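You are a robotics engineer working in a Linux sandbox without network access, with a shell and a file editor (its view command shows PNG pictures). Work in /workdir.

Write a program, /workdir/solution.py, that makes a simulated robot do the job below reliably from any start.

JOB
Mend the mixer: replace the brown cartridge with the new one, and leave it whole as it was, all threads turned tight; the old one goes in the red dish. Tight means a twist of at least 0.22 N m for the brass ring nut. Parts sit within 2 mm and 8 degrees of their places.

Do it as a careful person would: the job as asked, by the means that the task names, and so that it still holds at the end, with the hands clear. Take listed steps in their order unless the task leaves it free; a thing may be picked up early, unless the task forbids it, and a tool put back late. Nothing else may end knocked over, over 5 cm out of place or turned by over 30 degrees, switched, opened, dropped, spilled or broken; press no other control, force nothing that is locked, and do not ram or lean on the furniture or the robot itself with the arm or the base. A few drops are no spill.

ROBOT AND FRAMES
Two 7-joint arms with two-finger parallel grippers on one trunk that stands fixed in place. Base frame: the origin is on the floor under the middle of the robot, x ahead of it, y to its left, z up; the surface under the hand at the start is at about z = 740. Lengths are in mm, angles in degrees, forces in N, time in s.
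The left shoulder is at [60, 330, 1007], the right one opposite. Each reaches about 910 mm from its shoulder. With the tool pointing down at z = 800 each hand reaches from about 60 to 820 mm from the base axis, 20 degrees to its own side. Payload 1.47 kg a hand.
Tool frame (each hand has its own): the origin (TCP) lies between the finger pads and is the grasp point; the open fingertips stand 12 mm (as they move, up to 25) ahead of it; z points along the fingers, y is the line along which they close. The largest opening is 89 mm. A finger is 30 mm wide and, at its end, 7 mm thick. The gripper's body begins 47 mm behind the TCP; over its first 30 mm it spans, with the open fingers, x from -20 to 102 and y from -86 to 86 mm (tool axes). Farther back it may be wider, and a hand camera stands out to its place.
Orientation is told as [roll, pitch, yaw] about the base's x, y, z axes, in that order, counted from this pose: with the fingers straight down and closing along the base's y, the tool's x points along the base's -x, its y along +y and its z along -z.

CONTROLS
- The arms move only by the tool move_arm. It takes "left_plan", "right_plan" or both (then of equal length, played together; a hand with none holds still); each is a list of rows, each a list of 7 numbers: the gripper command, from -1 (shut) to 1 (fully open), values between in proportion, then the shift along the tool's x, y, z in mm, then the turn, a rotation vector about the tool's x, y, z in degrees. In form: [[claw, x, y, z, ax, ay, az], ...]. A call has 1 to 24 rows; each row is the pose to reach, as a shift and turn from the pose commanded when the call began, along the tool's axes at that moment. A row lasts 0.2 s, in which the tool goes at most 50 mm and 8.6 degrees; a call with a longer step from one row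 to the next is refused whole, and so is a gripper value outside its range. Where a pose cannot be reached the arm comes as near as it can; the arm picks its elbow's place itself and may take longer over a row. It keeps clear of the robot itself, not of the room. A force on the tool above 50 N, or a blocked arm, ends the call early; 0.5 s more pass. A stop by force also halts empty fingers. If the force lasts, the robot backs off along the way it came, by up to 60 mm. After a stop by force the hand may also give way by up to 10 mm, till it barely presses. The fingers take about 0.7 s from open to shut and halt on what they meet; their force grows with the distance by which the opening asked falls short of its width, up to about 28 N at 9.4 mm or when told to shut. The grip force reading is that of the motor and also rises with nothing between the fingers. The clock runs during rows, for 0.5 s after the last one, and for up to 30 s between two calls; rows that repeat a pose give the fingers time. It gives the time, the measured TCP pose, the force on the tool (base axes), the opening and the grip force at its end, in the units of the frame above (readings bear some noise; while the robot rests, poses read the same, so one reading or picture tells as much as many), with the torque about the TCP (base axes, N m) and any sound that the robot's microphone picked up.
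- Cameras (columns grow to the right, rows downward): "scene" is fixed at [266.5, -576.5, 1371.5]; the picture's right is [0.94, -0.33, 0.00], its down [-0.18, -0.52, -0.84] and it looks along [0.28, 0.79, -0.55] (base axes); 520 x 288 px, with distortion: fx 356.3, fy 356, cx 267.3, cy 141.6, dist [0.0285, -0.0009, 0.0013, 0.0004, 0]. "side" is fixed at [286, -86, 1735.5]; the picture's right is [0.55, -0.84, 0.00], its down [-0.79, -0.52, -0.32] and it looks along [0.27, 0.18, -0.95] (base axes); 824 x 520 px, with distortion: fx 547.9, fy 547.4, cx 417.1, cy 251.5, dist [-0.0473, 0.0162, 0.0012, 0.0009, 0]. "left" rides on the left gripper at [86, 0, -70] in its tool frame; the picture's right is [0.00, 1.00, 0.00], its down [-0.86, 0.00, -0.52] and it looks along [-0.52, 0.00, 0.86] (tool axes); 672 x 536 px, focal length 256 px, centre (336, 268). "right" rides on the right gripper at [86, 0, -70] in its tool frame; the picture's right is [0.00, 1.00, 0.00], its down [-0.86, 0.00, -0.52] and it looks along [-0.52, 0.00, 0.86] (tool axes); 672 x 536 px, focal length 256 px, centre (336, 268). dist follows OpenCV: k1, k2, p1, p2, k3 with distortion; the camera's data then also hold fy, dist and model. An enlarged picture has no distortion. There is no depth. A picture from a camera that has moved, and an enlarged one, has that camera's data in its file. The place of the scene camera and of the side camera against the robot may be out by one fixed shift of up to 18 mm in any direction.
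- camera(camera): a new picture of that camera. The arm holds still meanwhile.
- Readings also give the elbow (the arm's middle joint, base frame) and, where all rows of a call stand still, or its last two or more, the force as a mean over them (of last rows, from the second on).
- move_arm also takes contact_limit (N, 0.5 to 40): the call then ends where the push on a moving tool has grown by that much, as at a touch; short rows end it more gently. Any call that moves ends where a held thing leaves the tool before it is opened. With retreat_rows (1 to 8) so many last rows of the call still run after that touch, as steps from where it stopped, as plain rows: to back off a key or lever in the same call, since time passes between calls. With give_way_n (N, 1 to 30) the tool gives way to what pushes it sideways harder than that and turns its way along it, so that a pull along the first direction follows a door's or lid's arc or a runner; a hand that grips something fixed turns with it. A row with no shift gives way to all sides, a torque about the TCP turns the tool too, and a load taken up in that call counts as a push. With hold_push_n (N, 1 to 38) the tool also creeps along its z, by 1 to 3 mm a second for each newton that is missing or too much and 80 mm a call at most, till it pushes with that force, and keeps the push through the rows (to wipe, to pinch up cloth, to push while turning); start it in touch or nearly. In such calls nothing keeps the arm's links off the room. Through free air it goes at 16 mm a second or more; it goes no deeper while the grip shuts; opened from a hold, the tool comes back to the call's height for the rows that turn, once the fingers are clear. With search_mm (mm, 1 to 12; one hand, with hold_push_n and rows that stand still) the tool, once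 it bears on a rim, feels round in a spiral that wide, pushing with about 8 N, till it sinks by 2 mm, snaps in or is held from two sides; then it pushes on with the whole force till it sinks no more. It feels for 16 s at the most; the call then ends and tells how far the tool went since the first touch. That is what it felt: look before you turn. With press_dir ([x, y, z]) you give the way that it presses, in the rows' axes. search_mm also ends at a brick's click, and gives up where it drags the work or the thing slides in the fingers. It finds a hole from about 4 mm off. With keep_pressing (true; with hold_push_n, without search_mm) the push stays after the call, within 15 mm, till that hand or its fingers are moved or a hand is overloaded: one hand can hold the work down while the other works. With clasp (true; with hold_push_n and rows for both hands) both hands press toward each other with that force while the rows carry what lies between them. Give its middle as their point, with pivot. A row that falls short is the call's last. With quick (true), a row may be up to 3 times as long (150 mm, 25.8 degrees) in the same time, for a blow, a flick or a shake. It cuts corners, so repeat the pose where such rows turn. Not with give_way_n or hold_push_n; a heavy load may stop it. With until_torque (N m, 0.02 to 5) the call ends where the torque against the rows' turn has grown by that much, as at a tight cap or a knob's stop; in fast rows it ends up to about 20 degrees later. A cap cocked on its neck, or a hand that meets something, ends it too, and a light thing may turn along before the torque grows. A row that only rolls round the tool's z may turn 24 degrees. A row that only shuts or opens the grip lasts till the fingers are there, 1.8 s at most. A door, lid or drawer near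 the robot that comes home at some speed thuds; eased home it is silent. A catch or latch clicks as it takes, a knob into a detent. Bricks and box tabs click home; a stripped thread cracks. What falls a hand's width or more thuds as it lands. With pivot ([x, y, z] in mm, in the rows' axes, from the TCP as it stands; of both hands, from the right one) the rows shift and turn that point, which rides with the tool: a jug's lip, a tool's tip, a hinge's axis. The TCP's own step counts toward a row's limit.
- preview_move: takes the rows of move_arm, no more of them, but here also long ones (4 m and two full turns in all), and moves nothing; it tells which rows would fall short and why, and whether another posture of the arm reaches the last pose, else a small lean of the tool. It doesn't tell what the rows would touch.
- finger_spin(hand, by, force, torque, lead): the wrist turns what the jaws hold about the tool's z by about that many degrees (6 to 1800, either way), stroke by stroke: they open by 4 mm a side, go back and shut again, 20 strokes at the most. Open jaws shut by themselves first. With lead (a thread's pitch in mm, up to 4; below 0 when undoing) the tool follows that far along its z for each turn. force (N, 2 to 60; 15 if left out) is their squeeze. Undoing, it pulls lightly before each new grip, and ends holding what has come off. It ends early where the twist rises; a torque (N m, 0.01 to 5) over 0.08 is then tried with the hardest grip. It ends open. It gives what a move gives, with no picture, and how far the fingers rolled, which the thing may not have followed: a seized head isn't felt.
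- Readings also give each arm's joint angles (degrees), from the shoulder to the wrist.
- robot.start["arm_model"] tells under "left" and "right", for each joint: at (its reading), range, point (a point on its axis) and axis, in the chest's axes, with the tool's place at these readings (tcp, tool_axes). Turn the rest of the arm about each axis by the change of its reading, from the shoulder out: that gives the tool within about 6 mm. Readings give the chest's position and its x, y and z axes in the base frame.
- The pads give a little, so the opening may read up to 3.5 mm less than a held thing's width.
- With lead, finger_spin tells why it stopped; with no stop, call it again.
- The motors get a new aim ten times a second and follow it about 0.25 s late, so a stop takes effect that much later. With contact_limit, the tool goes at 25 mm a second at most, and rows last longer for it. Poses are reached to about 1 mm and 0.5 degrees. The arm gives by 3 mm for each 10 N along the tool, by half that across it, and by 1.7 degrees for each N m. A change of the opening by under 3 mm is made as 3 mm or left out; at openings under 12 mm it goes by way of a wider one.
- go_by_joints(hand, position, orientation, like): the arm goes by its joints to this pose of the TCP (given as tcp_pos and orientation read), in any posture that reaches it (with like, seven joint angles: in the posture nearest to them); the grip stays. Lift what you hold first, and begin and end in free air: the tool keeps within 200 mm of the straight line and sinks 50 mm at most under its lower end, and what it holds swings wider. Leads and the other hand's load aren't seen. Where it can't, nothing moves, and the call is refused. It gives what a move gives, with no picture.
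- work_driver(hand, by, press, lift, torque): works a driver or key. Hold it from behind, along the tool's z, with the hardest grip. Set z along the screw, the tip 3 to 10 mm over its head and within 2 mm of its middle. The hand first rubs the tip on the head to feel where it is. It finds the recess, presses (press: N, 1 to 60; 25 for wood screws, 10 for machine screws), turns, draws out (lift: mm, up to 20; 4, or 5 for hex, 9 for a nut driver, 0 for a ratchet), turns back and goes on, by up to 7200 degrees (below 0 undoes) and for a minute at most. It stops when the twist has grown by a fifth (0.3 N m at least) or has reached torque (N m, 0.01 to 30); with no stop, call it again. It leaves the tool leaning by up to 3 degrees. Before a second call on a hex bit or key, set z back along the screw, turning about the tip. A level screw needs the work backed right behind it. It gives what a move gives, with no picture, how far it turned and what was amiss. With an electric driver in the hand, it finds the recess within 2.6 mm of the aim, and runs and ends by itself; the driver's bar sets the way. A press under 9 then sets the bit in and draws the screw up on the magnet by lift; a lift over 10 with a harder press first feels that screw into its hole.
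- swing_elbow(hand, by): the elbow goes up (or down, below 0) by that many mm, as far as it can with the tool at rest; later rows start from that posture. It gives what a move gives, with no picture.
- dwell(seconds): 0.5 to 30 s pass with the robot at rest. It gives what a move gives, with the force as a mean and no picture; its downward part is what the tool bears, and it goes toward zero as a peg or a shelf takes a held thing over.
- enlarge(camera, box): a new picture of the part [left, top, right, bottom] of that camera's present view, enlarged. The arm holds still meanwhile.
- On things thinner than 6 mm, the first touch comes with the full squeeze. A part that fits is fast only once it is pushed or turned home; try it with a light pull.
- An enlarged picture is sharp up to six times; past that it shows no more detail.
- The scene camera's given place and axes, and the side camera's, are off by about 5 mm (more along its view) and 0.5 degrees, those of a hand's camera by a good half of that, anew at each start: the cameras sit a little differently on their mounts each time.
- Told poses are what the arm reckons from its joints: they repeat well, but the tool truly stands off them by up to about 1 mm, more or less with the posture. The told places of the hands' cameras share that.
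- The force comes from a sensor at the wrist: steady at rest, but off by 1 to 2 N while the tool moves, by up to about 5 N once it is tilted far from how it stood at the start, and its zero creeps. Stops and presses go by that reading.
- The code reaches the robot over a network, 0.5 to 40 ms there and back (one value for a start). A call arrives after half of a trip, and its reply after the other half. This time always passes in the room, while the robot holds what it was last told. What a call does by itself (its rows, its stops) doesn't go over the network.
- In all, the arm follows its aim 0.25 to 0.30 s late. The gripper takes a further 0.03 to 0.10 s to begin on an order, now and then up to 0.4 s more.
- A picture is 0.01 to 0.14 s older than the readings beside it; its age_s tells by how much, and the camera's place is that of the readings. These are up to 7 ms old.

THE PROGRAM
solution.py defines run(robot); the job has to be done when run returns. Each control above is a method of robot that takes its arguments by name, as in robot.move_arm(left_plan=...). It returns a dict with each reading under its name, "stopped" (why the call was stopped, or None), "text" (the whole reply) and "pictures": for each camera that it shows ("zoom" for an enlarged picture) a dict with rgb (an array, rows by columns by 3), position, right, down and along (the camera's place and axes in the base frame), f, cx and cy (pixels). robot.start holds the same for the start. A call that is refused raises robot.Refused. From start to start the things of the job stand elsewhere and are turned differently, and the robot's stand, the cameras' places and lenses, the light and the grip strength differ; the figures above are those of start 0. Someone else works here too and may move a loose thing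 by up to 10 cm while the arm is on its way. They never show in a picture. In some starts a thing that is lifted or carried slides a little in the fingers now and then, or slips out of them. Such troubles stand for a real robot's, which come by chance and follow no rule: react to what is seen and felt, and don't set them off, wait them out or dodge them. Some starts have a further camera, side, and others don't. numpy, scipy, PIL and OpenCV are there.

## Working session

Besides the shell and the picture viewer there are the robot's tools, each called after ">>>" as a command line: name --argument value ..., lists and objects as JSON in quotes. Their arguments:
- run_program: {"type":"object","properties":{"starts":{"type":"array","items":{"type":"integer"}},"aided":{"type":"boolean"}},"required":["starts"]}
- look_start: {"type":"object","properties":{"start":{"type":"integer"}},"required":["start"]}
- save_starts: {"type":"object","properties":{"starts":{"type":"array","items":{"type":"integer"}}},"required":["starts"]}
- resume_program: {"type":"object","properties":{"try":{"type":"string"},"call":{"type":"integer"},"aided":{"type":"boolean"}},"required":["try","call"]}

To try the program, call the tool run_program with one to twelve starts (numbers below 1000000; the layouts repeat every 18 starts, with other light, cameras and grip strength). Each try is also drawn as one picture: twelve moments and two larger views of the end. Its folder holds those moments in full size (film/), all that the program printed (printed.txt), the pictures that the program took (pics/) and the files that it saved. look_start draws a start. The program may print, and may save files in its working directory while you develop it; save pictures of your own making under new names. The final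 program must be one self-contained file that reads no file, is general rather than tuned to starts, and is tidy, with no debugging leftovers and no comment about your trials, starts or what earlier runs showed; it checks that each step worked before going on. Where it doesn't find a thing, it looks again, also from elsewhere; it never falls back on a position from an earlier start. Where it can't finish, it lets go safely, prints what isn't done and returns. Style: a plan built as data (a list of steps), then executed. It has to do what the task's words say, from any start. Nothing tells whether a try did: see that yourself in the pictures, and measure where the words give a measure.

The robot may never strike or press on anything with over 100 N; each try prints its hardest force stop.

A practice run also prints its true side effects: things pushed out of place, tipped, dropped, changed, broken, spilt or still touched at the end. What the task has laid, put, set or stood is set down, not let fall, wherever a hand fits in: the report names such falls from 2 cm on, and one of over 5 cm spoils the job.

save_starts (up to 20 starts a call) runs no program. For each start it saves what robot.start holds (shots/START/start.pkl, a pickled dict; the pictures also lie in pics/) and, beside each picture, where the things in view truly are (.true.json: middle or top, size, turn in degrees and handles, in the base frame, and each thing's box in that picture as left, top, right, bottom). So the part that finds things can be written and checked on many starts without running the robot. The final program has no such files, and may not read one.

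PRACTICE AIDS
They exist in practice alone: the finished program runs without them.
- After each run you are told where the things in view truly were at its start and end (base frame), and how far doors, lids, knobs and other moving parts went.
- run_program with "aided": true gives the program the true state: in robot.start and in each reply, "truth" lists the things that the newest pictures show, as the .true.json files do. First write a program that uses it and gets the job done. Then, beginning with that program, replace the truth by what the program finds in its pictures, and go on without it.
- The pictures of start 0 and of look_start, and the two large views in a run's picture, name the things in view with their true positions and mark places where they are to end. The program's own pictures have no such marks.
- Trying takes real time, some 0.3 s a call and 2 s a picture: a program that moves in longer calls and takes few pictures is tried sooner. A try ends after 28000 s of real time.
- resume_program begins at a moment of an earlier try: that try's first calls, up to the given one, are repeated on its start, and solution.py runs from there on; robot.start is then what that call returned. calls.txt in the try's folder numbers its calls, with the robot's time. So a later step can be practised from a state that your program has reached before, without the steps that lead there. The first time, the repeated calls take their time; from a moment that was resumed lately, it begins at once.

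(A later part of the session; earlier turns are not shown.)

```bash
cd /workdir && cat src/c_vision.py src/d_find.py
```

```text
# ---------------------------------------------------------------- seeing

CAMERA_MOUNT = pose((86, 0, -70), pitch=-31.16) @ pose(yaw=90)


def hand_boxes(opening):
    """The fingers, their links and the palm as boxes in the tool frame."""
    half = opening / 2
    boxes = [((-25, -90, -90), (28, 90, -45))]
    for side in (-1, 1):
        for depth, z0, z1 in ((14, -25, fingertip(opening) + 1), (45, -50, -8)):
            y0, y1 = sorted((side * half, side * (half + depth)))
            boxes.append(((-16, y0, z0), (16, y1, z1)))
    return boxes


def fingertip(opening):
    """How far the fingertips stand ahead of the TCP."""
    return float(np.interp(opening, [24, 40, 56, 70, 89], [25.4, 24.4, 22.2, 18.9, 12.6]))


class View:
    """A hand camera's picture with the camera's pose."""

    def __init__(self, picture, tool, mount, opening):
        self.rgb = np.asarray(picture['rgb'], np.float32)
        self.focal = picture['f']
        self.centre = np.array([picture['cx'], picture['cy']])
        self.size = np.array(self.rgb.shape[1::-1])
        self.tool, self.mount, self.opening = tool, mount, opening
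        self.fields = {}

    @property
    def camera(self):
        return self.tool @ self.mount

    def masked(self, kept):
        """The same view, faded to plain grey where kept goes from 1 to 0."""
        other = copy.copy(self)
        other.rgb, other.fields = (120 + (self.rgb - 120) * kept[..., None]).astype(np.float32), {}
        return other

    def project(self, points):
        local = apply(inverse(self.camera), points)
        return self.centre + self.focal * local[..., :2] / np.maximum(local[..., 2:], 1.0)

    def on_plane(self, pixels, z):
        rays = np.insert((np.asarray(pixels) - self.centre) / self.focal, 2, 1, axis=-1) @ self.camera[:3, :3].T
        eye = place_of(self.camera)
        return eye + rays * ((z - eye[2]) / np.minimum(rays[..., 2:], -1e-3))

    def scale(self, point):
        """Pixels for each mm at this point."""
        return self.focal / max(30.0, apply(inverse(self.camera), point)[2])

    def shows(self, points):
        """Whether the points are in the picture and not behind the hand."""
        pixels = self.project(points)
        free = ((pixels > 1) & (pixels < self.size - 2)).all(-1)
        eye = place_of(self.mount)
        ray = apply(inverse(self.tool), points) - eye + 1e-9
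        for corners in hand_boxes(self.opening):
            low, high = ((np.array(corner) - eye) / ray for corner in corners)
            free &= np.minimum(low, high).max(-1) > np.minimum(np.maximum(low, high).min(-1), 1)
        return free

    def sample(self, pixels, image=None):
        count = pixels.size // 2
        sheet = np.zeros((count // 1000 + 1, 1000, 2), np.float32)
        sheet.reshape(-1, 2)[:count] = pixels.reshape(-1, 2)
        values = cv2.remap(self.rgb if image is None else image, sheet, None, cv2.INTER_LINEAR)
        return values.reshape(sheet.size // 2, -1)[:count].reshape(pixels.shape[:-1] + (-1,))

    def colours(self, points):
        return self.sample(self.project(points))

    def edge_field(self, blur):
        """Edge direction at each pixel as (cos, sin) of its double angle, short where it is weak."""
        blur = round(max(blur, 0.7), 1)
        if blur not in self.fields:
            image = cv2.GaussianBlur(np.log(self.rgb + 25), (0, 0), blur)
            gx, gy = (cv2.Sobel(image, -1, *order, scale=blur / 8) for order in ((1, 0), (0, 1)))
            xx, yy, xy = (gx * gx).sum(2), (gy * gy).sum(2), (gx * gy).sum(2)
            self.fields[blur] = np.dstack([xx - yy, 2 * xy]) / (xx + yy + 0.04 ** 2)[..., None]
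        return self.fields[blur]

    def edge_points(self, shape, frame, spacing):
        """A shape's visible edge points in the room, with the edges' normals in the picture."""
        points, along = shape.outline(apply(inverse(frame), place_of(self.camera)), spacing)
        points, ahead = apply(frame, points), apply(frame, points + 0.1 * along)
        tangent = self.project(ahead) - self.project(points)
        normal = tangent[:, ::-1] * (1, -1) / (np.linalg.norm(tangent, axis=1, keepdims=True) + 1e-9)
        return points, normal

    def scores(self, shape, frame, shifts, step):
        """How well the shape's edges are met (1 at best) for each shift of its frame."""
        scale = self.scale(place_of(frame))
        points, normal = self.edge_points(shape, frame, max(1.5, 2 / scale, step))
        shown = self.shows(points) | (np.abs(shifts).max() > 15)
        count = max(shown.sum(), 0.7 * len(shown), 1)
        if not shown.any():
            return np.zeros(len(shifts))
        points, (nx, ny) = points[shown], normal[shown].T
        found = self.sample(self.project(points + shifts[:, None]), self.edge_field(0.6 * step * scale))
        return (found[..., 0] @ (nx * nx - ny * ny) + found[..., 1] @ (2 * nx * ny)) / count

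    def score(self, shape, frame):
        return float(self.scores(shape, frame, np.zeros((1, 3)), 0.6)[0])

    def scan(self, shape, frames, shifts, step):
        """The best shift of each frame, as (score, frame), best first."""
        found = []
        for frame in frames:
            scores = self.scores(shape, frame, shifts, step)
            found.append((float(scores.max()), moved(frame, shifts[scores.argmax()])))
        return sorted(found, key=lambda hit: -hit[0])

    def refine(self, shape, frame, slack, axes=np.eye(3), reaches=(2, 1.4, 1, 0.7, 0.5, 0.5)):
        """Pull the shape onto the picture's edges; slack holds three shifts and three turns along axes."""
        image = np.log(self.rgb + 25)
        scale = self.scale(place_of(frame))
        change = np.zeros(6)

        def changed(by):
            return moved(frame, axes @ by[:3], axes @ by[3:])

        for reach in reaches:
            now = changed(change)
            points, normal = self.edge_points(shape, now, max(0.7, 1.5 / scale))
            shown = self.shows(points)
            if shown.sum() < 12:
                break
            points, normal = points[shown], normal[shown]
            pixels = self.project(points)
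            reach = max(reach * scale, 1.5)
            offsets = np.linspace(-1.5, 1.5, 25) * reach
            soft = cv2.GaussianBlur(image, (0, 0), max(0.6, reach / 5))
            profile = self.sample(pixels[:, None] + normal[:, None] * offsets[:, None], soft)
            slope = np.linalg.norm(np.gradient(profile, axis=1), axis=2)
            peak = (slope >= np.roll(slope, 1, 1)) & (slope >= np.roll(slope, -1, 1))
            peak[:, [0, -1]] = False
            merit = peak * np.sqrt(slope) * np.exp(-0.5 * (offsets / reach) ** 2)
            best, rows = merit.argmax(1).clip(1, 23), np.arange(len(points))
            before, top, after = (slope[rows, best + k] for k in (-1, 0, 1))
            fraction = (0.5 * (after - before) / np.maximum(2 * top - before - after, 1e-9)).clip(-0.5, 0.5)
            miss = (offsets[best] + fraction * reach / 8) / scale
            weight = peak.any(1) * top ** 2 / (top ** 2 + 0.015 ** 2)
            local = apply(inverse(now), points)
            jacobian = np.stack([((self.project(apply(changed(change + 0.01 * unit), local)) - pixels)
                                  * normal).sum(1) / 0.01 / scale for unit in np.eye(6)], 1)
            stiffness, step = np.diag(np.asarray(slack, float) ** -2), np.zeros(6)
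            for _ in range(5):
                trust = weight / (1 + ((miss - jacobian @ step) / (0.35 * reach / scale)) ** 2) / 0.7 ** 2
                step = np.linalg.solve(jacobian.T * trust @ jacobian + stiffness,
                                       jacobian.T * trust @ miss - stiffness @ change)
            change = change + step
        return changed(change)


# ---------------------------------------------------------------- finding things in a view
# Each finder gives a score and a pose.

SURE = 0.55               # the score that a thing needs when it is searched for,
LIKELY = 0.47             # and when it is seen where it is expected


def redness(rgb):
    return (rgb[..., 0] - np.maximum(rgb[..., 1], rgb[..., 2])) / (rgb.sum(-1) + 40)


def blueness(rgb):
    return (rgb[..., 1] + rgb[..., 2] - 2 * rgb[..., 0]) / (rgb.sum(-1) + 40)


def best(hits):
    return max(hits, key=lambda hit: hit[0], default=(0.0, None))


def flat_shifts(half, step):
    return grid(span(half, step), span(half, step), [0])


def patches(view, mask, z, least):
    """Level frames on the mask's patches of at least that area, long side along x, largest first."""
    mask = cv2.morphologyEx(mask.astype(np.uint8), cv2.MORPH_OPEN, np.ones((3, 3), np.uint8))
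    found = []
    for outline in cv2.findContours(mask, cv2.RETR_EXTERNAL, cv2.CHAIN_APPROX_NONE)[0]:
        points = view.on_plane(outline[:, 0], z)[:, :2].astype(np.float32)
        middle, (length, width), angle = cv2.minAreaRect(points)
        if least < cv2.contourArea(points) and max(length, width) < 700 and np.abs(points).max() < 1300:
            found.append((cv2.contourArea(points), pose((*middle, z), angle + 90 * (width > length))))
    return [frame for _, frame in sorted(found, key=lambda patch: -patch[0])]


def find_flat(view, shape, guess, reach, turn):
    """A large level thing within reach and turn of the guess."""
    frame = guess
    for half, step, sweep, twist in ((reach, 4, turn, 3), (4, 1, 3, 1)):
        frames = [frame @ pose(yaw=yaw) for yaw in span(sweep, twist)]
        frame = view.scan(shape, frames, flat_shifts(half, step), step)[0][1]
    frame = view.refine(shape, frame, (5, 5, 0.01, 0.01, 0.01, 5))
    return float(view.scores(shape, frame, np.zeros((1, 3)), 1.5)[0]), frame


def find_board(view):
    rgb = cv2.GaussianBlur(view.rgb, (0, 0), 1.5)
    hits = []
    for patch in patches(view, (blueness(rgb) > 0.12) & (rgb[..., 2] > rgb[..., 0] * 1.25), BOARD, 12000)[:3]:
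        facing = wrap(heading(patch) + 90, 180) + 180
        hits.append(find_flat(view, BOARD_TOP, pose(place_of(patch), facing), 180, 9))
    return best(hits)


def find_dish(view, board):
    red = redness(cv2.GaussianBlur(view.rgb, (0, 0), 1.5))
    reds = view.masked(np.interp(red, [0.11, 0.19], [0, 1]))
    hits = []
    for patch in patches(view, red > 0.17, BOARD + 15, 700)[:3]:
        x, y, _ = place_of(inverse(board) @ patch)
        guess = pose((*patch[:2, 3], BOARD if abs(x) < 110 and abs(y) < 275 else TABLE), heading(patch))
        score, frame = find_flat(reds, DISH, guess, 48, 90)
        if np.median(redness(view.colours(apply(frame, grid([-40, 0, 40], [-32, 32], [12]))))) > 0.06:
            hits.append((score, frame))
    return best(hits)


def has_its_colours(view, part, frame, spots=SHOULDER_SPOTS):
    if part.kind is LEVER_KIND:
        red, blue = blueness(view.colours(apply(frame, DOTS)))
        return blue - red > 0.08
    if part.kind is CARTRIDGE_KIND:
        return (np.median(blueness(view.colours(apply(frame, spots)))) > 0.2) == part.blue
    return True


def turned_to_key(view, frame):
    """Of the turns at which a cartridge's square stem looks about the same, the one with the red key at x."""
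    def evidence(turned):
        spots = apply(turned, KEY_SPOTS)
        shown = view.shows(spots) & CARTRIDGE.shows(KEY_SPOTS, apply(inverse(turned), place_of(view.camera)))
        if not shown.any():
            return 0.06
        return np.percentile(redness(view.colours(spots[shown])), 75) - max(body, 0) + 0.04 * (shown.sum() < 3)

    body = np.median(redness(view.colours(apply(frame, SHOULDER_SPOTS))))
    return max((frame @ pose(yaw=yaw + off) for off in (0, -12, 12) for yaw in (0, 90, 180, 270)), key=evidence)


def best_spin(view, shape, frame, half):
    frames = [frame @ pose(yaw=yaw) for yaw in span(half, 3)]
    return view.scan(shape, frames, flat_shifts(2, 0.7), 0.7)[0][1]


def find_part(view, part, guess):
    """A part that stands or lies close to the guess."""
    kind = part.kind
    slack = (5, 5, 0.2, 0.1, 0.1, 5 if lies(guess) else 0.001)
    frames = [guess]
    if lies(guess):
        middle = apply(guess, (0, 0, 30))
        frames = [moved(guess, turn=(0, 0, yaw)) for yaw in span(15, 3)]
        frames = [moved(frame, middle - apply(frame, (0, 0, 30))) for frame in frames]
    frame = view.refine(kind.rough, view.scan(kind.rough, frames, flat_shifts(9, 1), 1)[0][1], slack)
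    if kind is CARTRIDGE_KIND:
        frame = turned_to_key(view, best_spin(view, STEM, frame, 45))
    if kind.period:
        frame = best_spin(view, kind.shape, frame, 24 if kind is CARTRIDGE_KIND else kind.period / 2)
        frame = view.refine(kind.shape, frame, slack[:5] + (5,))
    return view.score(kind.shape, frame) * has_its_colours(view, part, frame), frame


def find_seated(view, shape, guess, period, rise=0.0, reach=7):
    """A shape on the tap's axis."""
    frames = [guess @ pose(yaw=yaw) for yaw in span(min(period / 2, 15), 3)]
    shifts = grid(span(reach, 1), span(reach, 1), span(rise, 1))
    fits = [view.refine(shape, frame, (5, 5, 0.1 + rise, 0.05, 0.05, 5 if period else 0.001))
            for _, frame in view.scan(shape, frames, shifts, 1)[:2]]
    return best((view.score(shape, fit), fit) for fit in fits)


def find_on_tap(view, part, tap):
    """The part that is uppermost on the tap, or the bare mouth."""
    if part is None:
        return find_seated(view, MOUTH, tap, 0)
    kind = part.kind
    shape = NECK if kind is CARTRIDGE_KIND else kind.shape
    score, frame = find_seated(view, shape, part.pose, kind.period, 4 if kind is NUT_KIND else 0)
    return score * has_its_colours(view, part, frame, NECK_SPOTS), frame


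def find_in_hand(view, kind, expected):
    """A held part, given where it would be had it not slid."""
    axes = view.tool[:3, :3]
    middle = (0, 0, kind.height * 0.75)
    for swing, spin, slide in ((12, 12, 8), (28, 42, 14)):
        frames = [moved(expected @ pose(yaw=yaw), turn=axes[:, 1] * pitch)
                  for yaw in span(min(spin, kind.period / 2), 6) for pitch in span(swing, 4)]
        frames = [moved(frame, apply(expected, middle) - apply(frame, middle)) for frame in frames]
        shifts = grid(span(slide, 1), span(1, 1), span(slide, 1)) @ axes.T
        fits = [view.refine(kind.shape, frame, (5, 1, 5, 1, 5, 5 if kind.period else 0.001), axes)
                for _, frame in view.scan(kind.shape, frames, shifts, 1)[:4]]
        score, frame = best((view.score(kind.shape, fit), fit) for fit in fits)
        if score > SURE:
            break
    return score, frame


def candidates(view, part, around, reach, floor):
    """Likely poses of a part within reach of a place; floor tells what is under a point."""
    stances = [pose(yaw=heading(around))]
    if part.kind is CARTRIDGE_KIND:
        stances += [pose((0, 0, LYING_AXIS), yaw, 90) for yaw in range(0, 360, 15)]
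    hits = []
    for cell in flat_shifts(reach, 60) + place_of(around) * (1, 1, 0):
        shifts = flat_shifts(30, 2)
        floors = np.stack([floor(cell + shifts + margin) for margin in level(np.arange(0, 360, 90), 7)])
        for z, stance in itertools.product(np.unique(floors), stances):
            frame, open_ = moved(stance, cell + (0, 0, z)), (floors == z).any(0)
            if part.kind is CARTRIDGE_KIND:
                tint = blueness(view.colours(apply(frame, SHOULDER_SPOTS[::2]) + shifts[:, None]))
                open_ &= (tint > 0.3 if part.blue else tint < -0.1).sum(1) >= 2
            if open_.any():
                hits += view.scan(part.kind.rough, [frame], shifts[open_], 2)
    chosen = []
    for score, frame in sorted(hits, key=lambda hit: -hit[0]):
        if score > 0.3 and len(chosen) < 4 and all(differ(frame, other, 8, 20) for other in chosen):
            chosen.append(frame)
    return chosen
```

```bash
cd /workdir && cat src/e_arm.py src/f_room.py
```

```text
# ---------------------------------------------------------------- the arms

UPPER_ARM, FOREARM = 299.0, 350.0
WRIST_BEHIND, WRIST_ASIDE = 247.0, 76.0
WRIST_ZERO = -176.0       # the last joint's angle when the camera is on the elbow's side
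ELBOW_UP = [0, -40, 0, 130, 0, 90, WRIST_ZERO + 30]
BODY_BOXES = [((-22, -88, -77), (104, 88, -47)), ((-45, -70, -130), (104, 70, -100)),
              ((-50, -50, -300), (50, 50, -160))]


def unit(vectors):
    return vectors / (np.linalg.norm(vectors, axis=-1, keepdims=True) + 1e-9)


def lean_of(tools):
    return np.degrees(np.arccos(np.clip(-tools[..., 2, 2], -1, 1)))


def hand_points(*openings):
    """Points that fill the hand at these openings, in the tool frame."""
    boxes = [(box, 17) for opening in openings for box in hand_boxes(opening)[1:]]
    boxes += zip(BODY_BOXES, (26, 38, 50))
    return np.vstack([grid(*(np.linspace(a, b, math.ceil((b - a) / spacing) + 1) for a, b in zip(*box)))
                      for box, spacing in boxes])


def part_points(kind):
    return np.vstack([level(np.arange(0, 360, 45), radius) + (x, 0, z) for x0, x1, radius, z0, z1 in kind.bulk
                      for x in np.arange(x0, x1 + 1, 25) for z in (z0, z1)])


class Arm:
    """One arm with its gripper and its camera."""

    def __init__(self, robot, side):
        self.robot, self.side = robot, side
        self.sign = 1 if side == 'left' else -1
        self.shoulder = np.add(robot.start['chest position'], (60, 330 * self.sign, 0))
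        self.full_stretch = UPPER_ARM + FOREARM - 11
        self.reading = robot.start
        self.aim = self.tool
        self.claw = 1.0
        self.mount = CAMERA_MOUNT
        self.heard = ''
        self.held = None      # the part that it carries,
        self.hold = None      # that part's pose in the tool frame,
        self.width = 0.0      # and its width between the jaws
        self.rest = self.upright(self.shoulder + (270, 0, 90), 30)

    @property
    def tool(self):
        roll, pitch, yaw = self.reading[self.side + '_orientation']
        return tool_pose(self.reading[self.side + '_tcp_pos'], yaw, pitch, roll)

    @property
    def opening(self):
        return self.reading[self.side + '_width']

    @property
    def push(self):
        return self.reading[self.side + '_ft_force'][2]

    @property
    def twist(self):
        return self.reading[self.side + '_ft_torque'][2]

    @property
    def wrist(self):
        return self.reading[self.side + '_joint angles'][6] - WRIST_ZERO

    def bearing(self, place):
        return math.degrees(math.atan2(place[1] - self.shoulder[1], place[0] - self.shoulder[0]))

    def upright(self, place, wrist):
        """The hand pointing straight down at this place, with the wrist turned that far."""
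        return tool_pose(place, self.bearing(place) + self.sign * wrist)

    def posture(self, tools):
        """For poses of the hand: the arm's stretch, the wrist's turn and the wrist's bend."""
        shoulder = np.einsum('...ji,...j->...i', tools[..., :3, :3], self.shoulder - tools[..., :3, 3])
        aside = unit(shoulder * (1, 1, 0))
        line = shoulder - aside * WRIST_ASIDE + (0, 0, WRIST_BEHIND)
        stretch, line, up = np.linalg.norm(line, axis=-1), unit(line), tools[..., 2, :3]
        up = unit(up - line * (up * line).sum(-1, keepdims=True))
        cos = np.clip((FOREARM ** 2 + stretch ** 2 - UPPER_ARM ** 2) / (2 * FOREARM * stretch), -1, 1)[..., None]
        elbow = line * cos + up * np.sqrt(1 - cos ** 2)
        wrist = np.degrees(self.sign * np.arctan2(elbow[..., 1], elbow[..., 0])) % 360
        return stretch, wrist, np.degrees(np.arctan2((elbow * aside).sum(-1), -elbow[..., 2]))

    def strain(self, tools):
        """How awkward the poses are for the arm; infinite where they are out of its reach."""
        stretch, wrist, bend = self.posture(tools)
        slack = np.minimum.reduce([self.full_stretch - stretch, 165 - np.abs(wrist - 180), bend - 38, 165 - bend])
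        return np.where(slack >= 0, lean_of(tools) + 0.5 * np.maximum(12 - slack, 0), np.inf)

    def stance(self, tool, wrist=None):
        """A pose as six numbers: place, lean, and a yaw that is counted along the wrist's range."""
        lean = unit(np.cross((0, 0, -1), tool[:3, 2])) * lean_of(tool)
        wrist = self.posture(tool)[1] if wrist is None else wrist
        about = self.bearing(place_of(tool)) + self.sign * wrist
        return np.r_[place_of(tool), lean[:2], about + wrap(tool_angles(moved(tool, turn=-lean))[0] - about)]

    def sweep(self, start, end, step, turn):
        """Poses from one stance to another, drawn in where they would be out of reach."""
        change = end - start
        swing = np.linalg.norm(change[3:5]) + abs(change[5])
        count = math.ceil(max(np.linalg.norm(change[:3]) / step, swing / turn, 1))
        poses = []
        for stance in np.linspace(start, end, count + 1)[1:]:
            tool = moved(tool_pose(stance[:3], stance[5]), turn=(*stance[3:5], 0))
            excess = max(self.posture(tool)[0] - self.full_stretch - 4, 0)
            poses.append(moved(tool, level(self.bearing(stance), -1.15 * excess)))
        return poses

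    def unfold(self):
        """Go to rest with the elbow straight up: from that posture the arm reaches all round."""
        self.reading = self.robot.go_by_joints(hand=self.side, position=place_of(self.rest).tolist(),
                                               orientation=tool_angles(self.rest)[::-1].tolist(), like=ELBOW_UP)
        self.aim = self.tool

    def play(self, poses, **limits):
        """Go through the poses; tells why the arm stopped early, if it did."""
        while poses:
            rows = []
            for change in inverse(self.aim) @ np.array(poses[:24]):
                turn = Rotation.from_matrix(change[:3, :3]).as_rotvec(degrees=True)
                if np.linalg.norm(turn) > 150 and rows:
                    break
                rows.append([self.claw, *place_of(change).round(3).tolist(), *turn.round(3).tolist()])
            self.reading = self.robot.move_arm(**{self.side + '_plan': rows}, **limits)
            self.heard += str(self.reading.get('heard') or '')
            if self.reading['stopped']:
                self.aim = self.tool
                return self.reading['stopped']
            self.aim, poses = poses[len(rows) - 1], poses[len(rows):]
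        return None

    def line(self, goal, step=30.0):
        return self.play(straight(self.aim, goal, step))

    def touch(self, goal, force, step):
        """Go slowly toward the goal; tells whether something stopped the hand on the way."""
        return self.play(straight(self.aim, goal, step, 3), contact_limit=force) is not None

    def roll(self, angle, rise, step, **limits):
        """Turn about the upright through the TCP; tells why it stopped early, if it did."""
        shares = np.linspace(0, 1, math.ceil(abs(angle) / step + 1e-6) + 1)[1:]
        return self.play([moved(self.aim, (0, 0, rise * share), (0, 0, angle * share)) for share in shares], **limits)

    def settle(self, goal, within=0.7):
        """Take out what the readings show to be left of the way to the goal."""
        for _ in range(3):
            if not differ(self.tool, goal, within, 0.6):
                break
            self.aim = self.tool
            self.line(goal)

    def grip(self, opening):
        self.claw = float(np.clip(2 * opening / MAX_OPENING - 1, -1, 1))
        self.play([self.aim] * 2)

    def holds(self):
        return abs(self.opening - self.width) < 4

    def view(self, picture):
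        return View(picture, self.tool, self.mount, self.opening)

    def look(self):
        return self.view(self.robot.camera(camera=self.side)['pictures'][self.side])

    def look_closely(self, point, radius):
        """An enlarged picture of what lies within the radius of a point."""
        whole = self.view(self.robot.start['pictures'][self.side])
        half = np.clip(radius * whole.scale(point), 45, 260) * np.array([1.25, 1])
        middle = np.clip(whole.project(point), half, whole.size - half)
        box = np.r_[middle - half, middle + half].round().astype(int).tolist()
        return self.view(self.robot.enlarge(camera=self.side, box=box)['pictures']['zoom'])


# ---------------------------------------------------------------- the room

@dataclass
class Prism:
    """A rounded rectangle that is solid from the floor up to its top."""
    frame: np.ndarray
    x0: float
    x1: float
    half_width: float
    radius: float
    top: float

    def aside(self, points):
        x, y, _ = np.moveaxis(apply(inverse(self.frame), points), -1, 0)
        along, across = np.maximum(self.x0 - x, x - self.x1), np.abs(y) - self.half_width
        return np.hypot(np.maximum(along, 0), np.maximum(across, 0)) - self.radius

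    def gap(self, points):
        return np.maximum(self.aside(points), points[..., 2] - self.top)


def footing(frame):
    """A level frame under a part's foot; x runs along the part if it lies."""
    if lies(frame):
        return pose(place_of(frame) - (0, 0, LYING_AXIS), axis_heading(frame))
    return pose(place_of(frame), heading(frame))


def carried(frames, points):
    """The points in the room for each of the frames that they ride on."""
    return np.einsum('nij,pj->npi', frames[:, :3, :3], points) + frames[:, None, :3, 3]


class Room:
    """Where the things are."""

    def __init__(self):
        self.board = self.tap = self.dish = None
        self.parts = {'lever': Part('lever', LEVER_KIND),
                      'dome': Part('dome', DOME_KIND),
                      'nut': Part('ring nut', NUT_KIND),
                      'old': Part('old cartridge', CARTRIDGE_KIND),
                      'new': Part('new cartridge', CARTRIDGE_KIND, blue=True)}

    def over_tap(self, frame):
        return frame is not None and apart(frame, self.tap) < 6 and not lies(frame)

    def stack(self):
        """The parts on the tap, from the bottom up."""
        return sorted((part for part in self.parts.values() if self.over_tap(part.pose)),
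                      key=lambda part: part.kind.seat)

    def move_tap(self, frame):
        for part in self.stack():
            part.pose = frame @ inverse(self.tap) @ part.pose
        self.tap = frame

    def in_dish(self, part):
        if part.pose is None:
            return False
        x, y, _ = apply(inverse(self.dish) @ part.pose, (0, 0, 20))
        return abs(x) < 34 and abs(y) < 24

    def surfaces(self):
        """What a part can stand on, from the bottom up."""
        found = [Prism(self.board, -105, 105, 270, 0, BOARD), Prism(self.tap, -60, 100, 60, 0, BLOCK_TOP)]
        if self.dish is not None:
            found.insert(1, Prism(self.dish, -50, 50, 40, 0, self.dish[2, 3] + DISH_FLOOR - BOARD))
        return found

    def floor(self, points):
        heights = np.full(np.shape(points)[:-1], TABLE)
        for surface in self.surfaces():
            heights = np.where(surface.aside(points) <= 0, surface.top, heights)
        return heights

    def floor_gap(self, points):
        """How far the points are from the table, the other surfaces and the tap's rim."""
        gaps = [surface.gap(points) for surface in self.surfaces() + [Prism(self.tap, 0, 0, 0, 25, RIM)]]
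        return np.minimum.reduce(gaps + [points[..., 2] - TABLE]) - 0.5

    def things(self, without, at_tap):
        found = [Prism(self.tap, 20, 105, 0, 14, RIM - 15), Prism(self.tap, -60, 100, 60, 0, BLOCK_TOP - 5)]
        if not at_tap:
            found.append(Prism(self.tap, 0, 0, 0, 26, RIM))
        if self.dish is not None:
            for yaw, half, out in ((0, 54, 44), (90, 44, 54), (180, 54, 44), (270, 44, 54)):
                wall = self.dish @ pose(yaw=yaw) @ pose((0, out, 0))
                found.append(Prism(wall, -half, half, 0, 1, self.dish[2, 3] + 22))
        for part in self.parts.values():
            if part is without or part.pose is None or at_tap and self.over_tap(part.pose):
                continue
            foot = footing(part.pose)
            for x0, x1, radius, z0, z1 in part.kind.bulk:
                if lies(part.pose):
                    found.append(Prism(foot, z0 + 8, z1 - 8, 0, radius + 2, foot[2, 3] + LYING_AXIS + radius))
                else:
                    found.append(Prism(foot, x0, x1, 0, radius, foot[2, 3] + z1))
        return found

    def leaflet_gap(self, points):
        """The leaflet leans back; it stands behind the board and behind every loose part."""
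        back = inverse(self.tap)
        foot = min([-150] + [apply(back @ part.pose, part_points(part.kind))[:, 0].min()
                             for part in self.parts.values() if part.pose is not None])
        return (apply(back, points)[..., 0] - foot) * 0.87 + (points[..., 2] - TABLE) * 0.5

    def thing_gap(self, points, without=None, at_tap=False):
        """How far the points are from everything that must not be touched, less a margin."""
        gaps = [thing.gap(points) for thing in self.things(without, at_tap)]
        return np.minimum.reduce(gaps + [self.leaflet_gap(points)]) - 5

    def gaps(self, tools, points, without=None):
        """The room that is left round points that ride on the hand, for each of its poses."""
        points = carried(np.array(tools), points)
        return np.minimum(self.floor_gap(points), self.thing_gap(points, without)).min(-1)

    def free_spots(self, part, frames):
        """The frames at which the part would be clear of the rest, as (cost, frame), best first."""
        frames = np.array(frames)
        gaps = self.thing_gap(carried(frames, part_points(part.kind)) * (1, 1, 0) + (0, 0, BOARD), part).min(-1)
        spots = [(max(45 - gap, 0) + 0.05 * apart(frame, self.tap), frame)
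                 for gap, frame in zip(gaps, frames) if gap > 10]
        return sorted(spots, key=lambda spot: spot[0])
```

```bash
cd /workdir && cat src/g1_scout.py
```

```text
# ---------------------------------------------------------------- moving and looking

SPREAD = 22.0             # how much wider than a part the jaws open,
NARROW_SPREAD = 9.0       # and how much where other things stand close by
LIFT = 35.0               # how high a part is lifted off the table before it is carried
DOT_VIEWS = [((0, 0, 83), 25), ((0, 0, 83), 115), ((0, 0, 83), 205), ((0, 0, 83), 295),
             ((-60, 40, 123), 205), ((-60, 40, 123), 115)]


def fit_mount(sightings, dots):
    """The camera's pose on the hand and the dots' places that agree best with the dots' pixels."""
    def misses(values):
        found = []
        for view, pixels in sightings:
            view.mount = moved(CAMERA_MOUNT, values[:3], values[3:6])
            found.append((view.project(dots + np.c_[values[6:].reshape(2, 2), (0, 0)]) - pixels) / view.scale(dots[0]))
        return np.r_[np.ravel(found) / 0.2, values[:3] / 2.5, values[3:6] / 0.3]

    fit = least_squares(misses, np.zeros(10), loss='soft_l1', f_scale=2)
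    return moved(CAMERA_MOUNT, fit.x[:3], fit.x[3:6]), fit.x[6:].reshape(2, 2).mean(0), np.abs(fit.fun).max()


class Scout:
    """Brings the hands where they are wanted and finds things with their cameras."""

    def __init__(self, robot):
        self.robot = robot
        self.left, self.right = self.arms = Arm(robot, 'left'), Arm(robot, 'right')
        self.active = self.left
        self.room = Room()

    def bulk(self, arm, *openings):
        points = hand_points(arm.opening, *openings)
        return np.vstack([points, apply(arm.hold, part_points(arm.held.kind))]) if arm.held else points

    def route(self, arm, goal, points):
        """The corners of the lowest way up, across and down that is clear of everything."""
        start, end = arm.stance(arm.aim, arm.wrist), arm.stance(goal)
        if self.room.tap is None:
            return [start, end]
        least = self.room.gaps([arm.aim, goal], points, arm.held).min()
        ways = []
        for height, inward in itertools.product(max(start[2], end[2]) + np.arange(0, 200, 20), (0, 90)):
            up, down = (np.r_[stance[:2], height, stance[3:]] for stance in (start, end))
            middle = (up + down) / 2
            middle[:3] -= level(arm.bearing(middle), inward)
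            corners = [start, up, middle, down, end]
            gaps = [self.room.gaps([arm.aim] * (leg == 0) + arm.sweep(*corners[leg:leg + 2], 12, 6), points, arm.held)
                    for leg in range(4)]
            across = min(gaps[1].min(), gaps[2].min())
            ways.append((min(across - 10, min(gaps[0].min(), gaps[3].min()) - min(least, 0) + 2), corners))
            if ways[-1][0] >= 0:
                break
        spare, corners = best(ways)
        if spare < -10:
            raise Trouble('there is no clear way for the hand')
        return corners

    def travel(self, arm, goal, opening=None):
        """Go to the goal through free air; the other hand makes room first."""
        other = self.right if arm is self.left else self.left
        if goal is not arm.rest and apart(other.aim, other.rest) > 20:
            self.travel(other, other.rest)
        self.active = arm
        corners = self.route(arm, goal, self.bulk(arm, opening or arm.opening))
        if opening:
            arm.claw = 2 * opening / MAX_OPENING - 1
        legs = [arm.sweep(start, end, 36, 7.5) for start, end in zip(corners, corners[1:])
                if np.abs(end - start).max() > 0.05]
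        stopped = arm.play([tool for leg in legs for tool in leg + leg[-1:]] or [goal])
        self.check_hold(arm)
        if stopped:
            raise Trouble(f'the {arm.side} hand was stopped on its way')
        if differ(arm.tool, goal, 2.5, 1.2):
            arm.settle(goal)
        if differ(arm.tool, goal, 3, 2):
            arm.aim, arm.full_stretch = arm.tool, arm.full_stretch - 3
            if goal is not arm.rest:
                self.travel(arm, arm.rest)
                arm.unfold()
            raise Trouble(f'the {arm.side} hand fell short')

    def check_hold(self, arm):
        """Notice a part that has left the fingers."""
        if arm.held and not arm.holds():
            arm.grip(0)
            if arm.opening < 5:
                part, arm.held = arm.held, None
                part.last_place = place_of(arm.tool @ arm.hold)
                raise Trouble(f'the {part.name} slipped out of the fingers')

    def lookout(self, point, wrist):
        """An arm, and a pose from which its camera sees the point past the fingers."""
        points = hand_points(MAX_OPENING)
        for arm in self.arms:
            outward = level(arm.bearing(point) - 90)
            tools = [moved(arm.upright(point, wrist), turn=outward * lean) @ pose((0, 0, -distance))
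                     for lean in range(0, 41, 8) for distance in (190, 230)]
            for tool, strain, gap in zip(tools, arm.strain(np.array(tools)), self.room.gaps(tools, points)):
                if np.isfinite(strain) and gap > 15:
                    return arm, tool
        return None

    def overviews(self, places):
        """Arms that look at the places, each from several sides in turn, nearest guesses first."""
        sides = (30, 120, 300, 210)
        order = sorted(itertools.product(range(len(places)), range(len(sides))), key=sum)
        for place, side in order:
            point = np.r_[places[place][:2], BOARD + 20]
            found = self.lookout(point, sides[side])
            if found:
                self.travel(*found, MAX_OPENING)
                yield found[0], point

    def round_the_tap(self):
        return list(apply(self.room.tap, [(-20, 160, 0), (20, -160, 0), (140, 0, 0), (0, 320, 0)]))

    def find_work(self):
        """Find the board, and on it the tap."""
        views = [arm.view(self.robot.start['pictures'][arm.side]) for arm in self.arms]
        score, board = best(find_board(view) for view in views)
        for arm in (self.right, self.left):
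            arm.unfold()
        for place in ((450, 150, 1130), (450, -50, 1130), (450, 350, 1130), (600, 150, 1080)):
            if score > SURE:
                break
            self.travel(self.left, self.left.upright(place, 25))
            score, board = find_board(self.left.look())
        if score < SURE:
            raise Trouble('the work board is not to be seen')
        room = self.room
        room.board, room.tap = board, board @ pose((-22, 0, RIM - BOARD))
        for key in ('lever', 'dome', 'nut', 'old'):
            room.parts[key].pose = raised(room.tap, room.parts[key].kind.seat)
        self.find_tap()

    def find_tap(self):
        """Find the tap's block from some way off."""
        for arm, _ in self.overviews([place_of(self.room.tap)]):
            score, frame = find_flat(arm.look(), BLOCK, self.room.tap, 120, 24)
            if score > 0.65:
                return self.room.move_tap(frame)
        raise Trouble('the tap is not to be seen')

    def calibrate(self):
        """Measure how the left camera sits on its hand, from several views of the lever's dots."""
        arm, room, lever = self.left, self.room, self.room.parts['lever']
        sightings = []
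        for shift, wrist in DOT_VIEWS:
            self.travel(arm, arm.upright(place_of(room.tap) + shift, wrist), MAX_OPENING)
            view = arm.look_closely(apply(lever.pose, (0, 0, 26)), 36)
            score, frame = find_seated(view, LEVER, lever.pose, 360, rise=4, reach=12)
            if score > SURE:
                frame = view.refine(DOT_RINGS, frame, (5, 5, 0.01, 0.01, 0.01, 5), reaches=(1, 0.7, 0.5, 0.5))
                sightings.append((view, view.project(apply(frame, DOTS))))
                arm.mount, shift, worst = fit_mount(sightings, apply(lever.pose, DOTS))
                room.move_tap(moved(room.tap, (*shift, 0)))
        if len(sightings) < 4 or worst > 4:
            self.find_tap()
            raise Trouble('the views of the lever do not agree')

    def inspect_tap(self):
        """Measure the tap and the part that is uppermost on it, from above and with an empty hand."""
        arm, room = self.left, self.room
        top = room.stack()[-1] if room.stack() else None
        for wrist in (25, 25, 115, 205):
            self.travel(arm, arm.upright(place_of(room.tap) + (0, 0, 83), wrist), MAX_OPENING)
            score, block = find_flat(arm.look(), BLOCK, room.tap, 12, 6)
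            if score < SURE:
                self.find_tap()
                continue
            room.move_tap(block)
            view = arm.look_closely(place_of(room.tap) + (0, 0, 28 if top else 0), 38)
            score, frame = find_on_tap(view, top, room.tap)
            if score > 0.6 and apart(frame, arm.tool) < 5:
                room.move_tap(pose((*frame[:2, 3], RIM), heading(block)))
                if top:
                    top.pose = frame
                return view
        if top:
            top.pose, top.last_place = None, place_of(room.tap)
        raise Trouble(f'the {top.name if top else "mouth"} is not seen in its place on the tap')

    def see(self, arm, part, guess):
        """A close look for a part at a guessed pose; gives a score and its pose."""
        return find_part(arm.look_closely(apply(guess, (0, 0, part.kind.height / 2)), 52), part, guess)

    def confirm(self, arm, part):
        """Whether the part is about where it should be; if not, it counts as missing."""
        score, frame = self.see(arm, part, part.pose)
        part.last_place, part.pose = place_of(part.pose), frame if score > LIKELY else None
        return score > LIKELY

    def locate(self, part):
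        """Search for the part if it is missing."""
        room = self.room
        if part.pose is not None:
            return
        places = self.round_the_tap()
        if part.last_place is not None:
            places.insert(0, part.last_place)
            if apart(pose(part.last_place), room.tap) < 40 and self.fell_on_tap(part):
                return
        for arm, point in self.overviews(places):
            guesses = candidates(arm.look(), part, pose(point, heading(room.tap)), 120, room.floor)
            score, frame = best(self.see(arm, part, guess) for guess in guesses)
            if score > SURE:
                part.pose = frame
                return
        raise Trouble(f'the {part.name} is not to be seen')

    def fell_on_tap(self, part):
        part.pose = raised(self.room.tap, part.kind.rest)
        try:
            self.inspect_tap()
        except Trouble:
            part.pose = None
        return part.pose is not None

    def see_dish(self, arm):
        score, frame = find_dish(arm.look(), self.room.board)
        if score > SURE:
            self.room.dish = frame
        return score > SURE

    def locate_dish(self):
        last = [] if self.room.dish is None else [place_of(self.room.dish)]
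        if not any(self.see_dish(arm) for arm, _ in self.overviews(last + self.round_the_tap())):
            raise Trouble('the red dish is not to be seen')
```

```bash
cd /workdir && cat src/g2_hand.py
```

```text
# ---------------------------------------------------------------- taking and setting down

def grasps(part):
    """The ways to take a part: for each width between the jaws, the hand's poses over the part's footing."""
    kind, found = part.kind, {}

    def add(width, tips, spin):
        found.setdefault(width, []).append(tips @ tool_pose((0, 0, fingertip(width)), spin))

    if lies(part.pose):
        for lean, spin in itertools.product(span(54, 3), (0, 180)):
            sin, cos = math.sin(math.radians(lean)), math.cos(math.radians(lean))
            low = 3.5 + 15 * abs(sin)
            if lean >= 0:
                add(kind.width, pose((33 + 15 * cos, 0, low), pitch=lean), spin)
            for height in (low, low + 7):
                if height < LYING_AXIS - 2:
                    add(2 * LYING_AXIS, pose((16 - (LYING_AXIS - height) * sin / cos, 0, height), pitch=lean), spin)
    else:
        least = RIM + 2.5 - part.pose[2, 3] if kind is NUT_KIND and part.pose[2, 3] > RIM - 20 else 0
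        for lean, spin in itertools.product(span(32 if kind is CARTRIDGE_KIND else 24, 8), kind.spins):
            height = max(kind.tips, kind.lowest + 15 * abs(math.sin(math.radians(lean))), least)
            add(kind.width, pose((0, 0, height), spin, lean), 180)
    return {width: np.array(ways) for width, ways in found.items()}


@dataclass
class Move:
    cost: float
    arm: Arm
    width: float
    hold: np.ndarray
    target: np.ndarray
    spread: float = SPREAD


class Handler(Scout):
    """Takes parts and sets them down.  Targets are lists of (cost, pose of the part)."""

    def strain(self, arm, tools):
        """The arm's strain in these poses and a little above them."""
        return np.maximum(arm.strain(tools), arm.strain(raised(tools, 50))) + 0.02 * arm.posture(tools)[1]

    def crowding(self, tools, part, width, at, spread=SPREAD):
        """How tight it is for the hand to take or leave the part; infinite where it does not fit."""
        points = carried(tools, hand_points(width, width + spread))
        gap = self.room.thing_gap(points, part, self.room.over_tap(at)).min(-1)
        fits = (gap >= -2) & (self.room.floor_gap(points).min(-1) >= 0)
        return np.where(fits, np.interp(gap, [-2, 3, 15], [40, 12, 0]) + SPREAD - spread, np.inf)

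    def easiest(self, arm, part, width, holds, costs, targets, leeway=0.0):
        """The move that brings one of the holds to one of the targets with the least effort."""
        if not len(holds) or not targets:
            return None
        frames = np.array([frame for _, frame in targets])
        tools = (frames[None] @ inverse(holds)[:, None]).reshape(-1, 4, 4)
        costs = np.add.outer(costs, [cost for cost, _ in targets]).ravel() + self.strain(arm, tools)
        order, move = np.argsort(costs), None
        for batch in np.array_split(order[:2400], 60):
            if not len(batch) or costs[batch[0]] >= (move.cost if move else np.inf):
                break
            total = costs[batch] + self.crowding(raised(tools[batch], leeway), part, width, frames[0])
            if total.min() < (move.cost if move else np.inf):
                hold, target = divmod(batch[total.argmin()], len(frames))
                move = Move(total.min(), arm, width, holds[hold], frames[target])
        return move

    def choose(self, part, targets):
        """The easiest way to bring the part to a target in one go; only the left hand works on the tap."""
        room, moves = self.room, []
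        on_tap = room.over_tap(part.pose) or any(room.over_tap(frame) for _, frame in targets)
        for arm, (width, ways) in itertools.product(self.arms[:1 if on_tap else 2], grasps(part).items()):
            tools = footing(part.pose) @ ways
            for spread in (SPREAD, NARROW_SPREAD):
                costs = self.strain(arm, tools) + self.crowding(tools, part, width, part.pose, spread)
                costs, free = costs + 10 * (arm is self.right), np.isfinite(costs)
                move = self.easiest(arm, part, width, inverse(tools[free]) @ part.pose, costs[free], targets)
                if move:
                    moves.append(replace(move, spread=spread))
        return min(moves, key=lambda move: move.cost, default=None)

    def best_target(self, arm, targets):
        """The easiest move to a target for the part as it is held now."""
        return self.easiest(arm, arm.held, arm.width, arm.hold[None], [0], targets, 2.5)

    def board_places(self):
        return apply(self.room.board, grid(span(75, 25), span(237.5, 25), [0]))

    def parking(self, part):
        """Targets on the board where the left hand can take the part again from straight above."""
        places = [place for place in self.board_places()
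                  if np.isfinite(self.strain(self.left, self.left.upright(place + (0, 0, 65), 180)))]
        if part.kind is LEVER_KIND:
            frames = [pose(place, yaw) for place in places for yaw in range(0, 360, 15)]
            return self.room.free_spots(part, frames)[:300]
        spots = self.room.free_spots(part, [pose(place) for place in places])[:16]
        return [(cost, frame @ pose(yaw=yaw)) for cost, frame in spots for yaw in range(0, 360, 20)]

    def turning_places(self, part):
        """Targets on the board where a lying part could be taken so as to stand it up."""
        middle = moved(part.pose, -apply(footing(part.pose), (35, 0, 0)))
        frames = [pose(place, yaw) @ middle for place in self.board_places()[::3] for yaw in range(0, 360, 20)]
        frames = [frame for frame in frames if (self.room.floor(apply(frame, [(0, 0, -8), (0, 0, 38)])) == BOARD).all()]
        ways = grasps(part)[part.kind.width]
        ways = ways[lean_of(ways) > 42]
        targets = []
        for cost, frame in self.room.free_spots(part, frames)[:150]:
            tools = footing(frame) @ ways
            effort = (self.strain(self.left, tools) + self.crowding(tools, part, part.kind.width, frame)).min()
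            if np.isfinite(effort):
                targets.append((cost + effort, frame))
        return targets

    def stopovers(self, part):
        """What can be moved where to make the part easier to take: the part itself, or its neighbours."""
        yield part, self.parking(part)
        if lies(part.pose):
            yield part, self.turning_places(part)
        loose = [other for other in self.room.parts.values() if other is not part and other.pose is not None
                 and not self.room.over_tap(other.pose) and apart(other.pose, part.pose) < 130]
        for other in sorted(loose, key=lambda other: apart(other.pose, part.pose)):
            yield other, [place for place in self.parking(other) if apart(place[1], other.pose) > 40]

    def make_ready(self, part, targets):
        """Rearrange things until one move can bring the part to a target; gives that move."""
        for _ in range(6):
            self.locate(part)
            move = self.choose(part, targets(part))
            if move:
                return move
            for thing, places in self.stopovers(part):
                move = self.choose(thing, places)
                if move:
                    break
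            else:
                raise Trouble(f'no hand can get at the {part.name}')
            if self.pick(thing, move):
                self.put(move.arm, lambda _: places)
            self.locate(thing)
        raise Trouble(f'the {part.name} cannot be brought into a good position')

    def fetch(self, part, targets):
        """Take the part so that it can go to one of its targets; gives the arm that holds it."""
        for _ in range(5):
            move = self.make_ready(part, targets)
            if self.pick(part, move):
                return move.arm
        raise Trouble(f'the {part.name} does not keep its place')

    def pick(self, part, move):
        """Take and lift the part; False if it turns out not to be where it was thought to be."""
        arm, kind, room = move.arm, part.kind, self.room
        on_tap, thought = room.over_tap(part.pose), part.pose
        way = inverse(footing(thought)) @ thought @ inverse(move.hold)
        rise = self.rise(part)

        def grasp():
            return footing(part.pose) @ way

        def as_thought():
            return self.confirm(arm, part) and not differ(footing(thought), footing(part.pose), 8, 9)

        if on_tap:
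            self.inspect_tap()
        self.travel(arm, raised(grasp(), rise), move.width + move.spread)
        if not on_tap and not as_thought():
            return False
        arm.settle(raised(grasp(), rise), 1.2)
        if arm.touch(grasp(), 5, 5) or not on_tap and not as_thought():
            arm.line(raised(arm.aim, rise))
            return False
        arm.settle(grasp())
        self.take_hold(arm, part, move.width)
        if on_tap and kind is NUT_KIND:
            self.unscrew(part)
        self.lift(arm, part, RIM + kind.clear + 8 - part.pose[2, 3] if on_tap else LIFT)
        return True

    def take_hold(self, arm, part, width):
        arm.width = width
        arm.grip(0)
        if not arm.holds():
            self.let_go(arm, part)
            raise Trouble(f'the jaws missed the {part.name}')

    def rise(self, part):
        """How far over its grasp the hand is clear of the part."""
        if self.room.over_tap(part.pose):
            return RIM + 58 - max(part.pose[2, 3] + part.kind.tips, RIM + 2.5)
        return 48 if lies(part.pose) else part.kind.height - part.kind.tips + 14

    def lift(self, arm, part, height):
        arm.held, arm.hold, part.pose = part, inverse(arm.tool) @ part.pose, None
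        top = raised(arm.aim, height)
        for _ in range(4):
            stopped = arm.touch(top, part.kind.pull, 4)
            self.check_hold(arm)
            if not stopped:
                return self.look_in_hand(arm)
        self.release(arm)
        raise Trouble(f'the {part.name} does not come free')

    def look_in_hand(self, arm):
        """See how the part sits in the fingers; tells whether it was seen."""
        kind, expected = arm.held.kind, arm.tool @ arm.hold
        view = arm.look_closely(apply(expected, (0, 0, kind.height * 0.6)), 45)
        score, frame = find_in_hand(view, kind, expected)
        if score > LIKELY:
            arm.hold = inverse(arm.tool) @ frame
        return score > LIKELY

    def lower(self, arm, tool, enough):
        """Lower the held part until it bears; gives the height by which it stays over the tool pose."""
        for _ in range(6):
            before = arm.tool[2, 3]
            arm.touch(raised(arm.aim, tool[2, 3] - 11 - arm.aim[2, 3]), 3, 2.5)
            self.check_hold(arm)
            short = arm.tool[2, 3] - tool[2, 3]
            if short < enough or before - arm.tool[2, 3] < 0.7:
                break
        return short

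    def let_go(self, arm, part):
        arm.grip(arm.width + SPREAD)
        arm.aim = arm.tool
        arm.line(raised(arm.aim, self.rise(part)), 20)

    def release(self, arm, frame=None):
        part, arm.held = arm.held, None
        part.pose = arm.tool @ arm.hold if frame is None else frame
        self.let_go(arm, part)

    def put(self, arm, targets, watch=lambda arm: None):
        """Set the held part down at the easiest of its targets; watch looks at the place on arrival."""
        part, refused, target = arm.held, [], None
        for _ in range(6):
            places = [place for place in targets(part) if all(apart(place[1], other) > 30 for other in refused)]
            near = [place for place in places if target is not None and not differ(place[1], target, 6, 10)]
            move = self.best_target(arm, near)
            if move:
                tool = move.target @ inverse(arm.hold)
                arm.line(raised(tool, LIFT))
                if -10.5 < self.lower(arm, tool, 4) < 4:
                    self.release(arm, move.target)
                    return self.confirm(arm, part)
                arm.line(raised(tool, LIFT), 10)
                refused.append(target)
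                continue
            move = self.best_target(arm, places)
            if not move:
                break
            target = move.target
            self.travel(arm, raised(target @ inverse(arm.hold), LIFT))
            self.look_in_hand(arm)
            watch(arm)
        raise Trouble(f'the {part.name} cannot be set down where it should go')

    def nut_grasp(self, nut, wrist):
        """The left hand on two opposite corners of the nut, with the wrist turned about that far."""
        tips = max(nut.pose[2, 3] + nut.kind.tips, RIM + 2.5)
        tool = self.left.upright((*nut.pose[:2, 3], tips + fingertip(nut.kind.width)), wrist)
        return moved(tool, turn=(0, 0, wrap(heading(nut.pose) - heading(tool), nut.kind.period)))

    def regrip_nut(self, nut, wrist):
        """Open, turn the wrist back and shut again; gives the twist that is read with open jaws."""
        arm, goal = self.left, self.nut_grasp(nut, wrist)
        start, end = arm.stance(arm.aim, arm.wrist), arm.stance(goal)
        arm.grip(nut.kind.width + 14)
        arm.roll(end[5] - start[5], goal[2, 3] - arm.aim[2, 3], 20)
        arm.line(goal)
        arm.settle(goal)
        idle = arm.twist
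        self.take_hold(arm, nut, nut.kind.width)
        return idle

    def turn_nut(self, nut, angle, step, **limits):
        """Turn the nut counter-clockwise, following its thread; tells why the turn stopped early, if it did."""
        arm, before = self.left, heading(self.left.tool)
        stopped = arm.roll(angle, THREAD_PITCH * angle / 360, step, **limits)
        turned = angle / 2 + wrap(heading(arm.tool) - before - angle / 2)
        height = np.clip(nut.pose[2, 3] + THREAD_PITCH * turned / 360, RIM + nut.kind.seat, RIM + nut.kind.rest)
        nut.pose = pose((*nut.pose[:2, 3], height), heading(nut.pose) + turned)
        return stopped

    def unscrew(self, nut):
        """Turn the nut, stroke by stroke, until it follows a light pull."""
        arm = self.left
        for _ in range(8):
            if nut.pose[2, 3] > RIM + nut.kind.rest - 1.5:
                low, before = arm.aim, arm.tool[2, 3]
                arm.line(raised(low, 3.5))
                if arm.tool[2, 3] - before > 2.1:
                    nut.pose = raised(nut.pose, arm.tool[2, 3] - before)
                    return
                arm.line(low)
            self.regrip_nut(nut, 30)
            self.turn_nut(nut, 20, 5)
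            self.turn_nut(nut, 280, 14)
        self.let_go(arm, nut)
        raise Trouble(f'the {nut.name} does not come off its thread')
```

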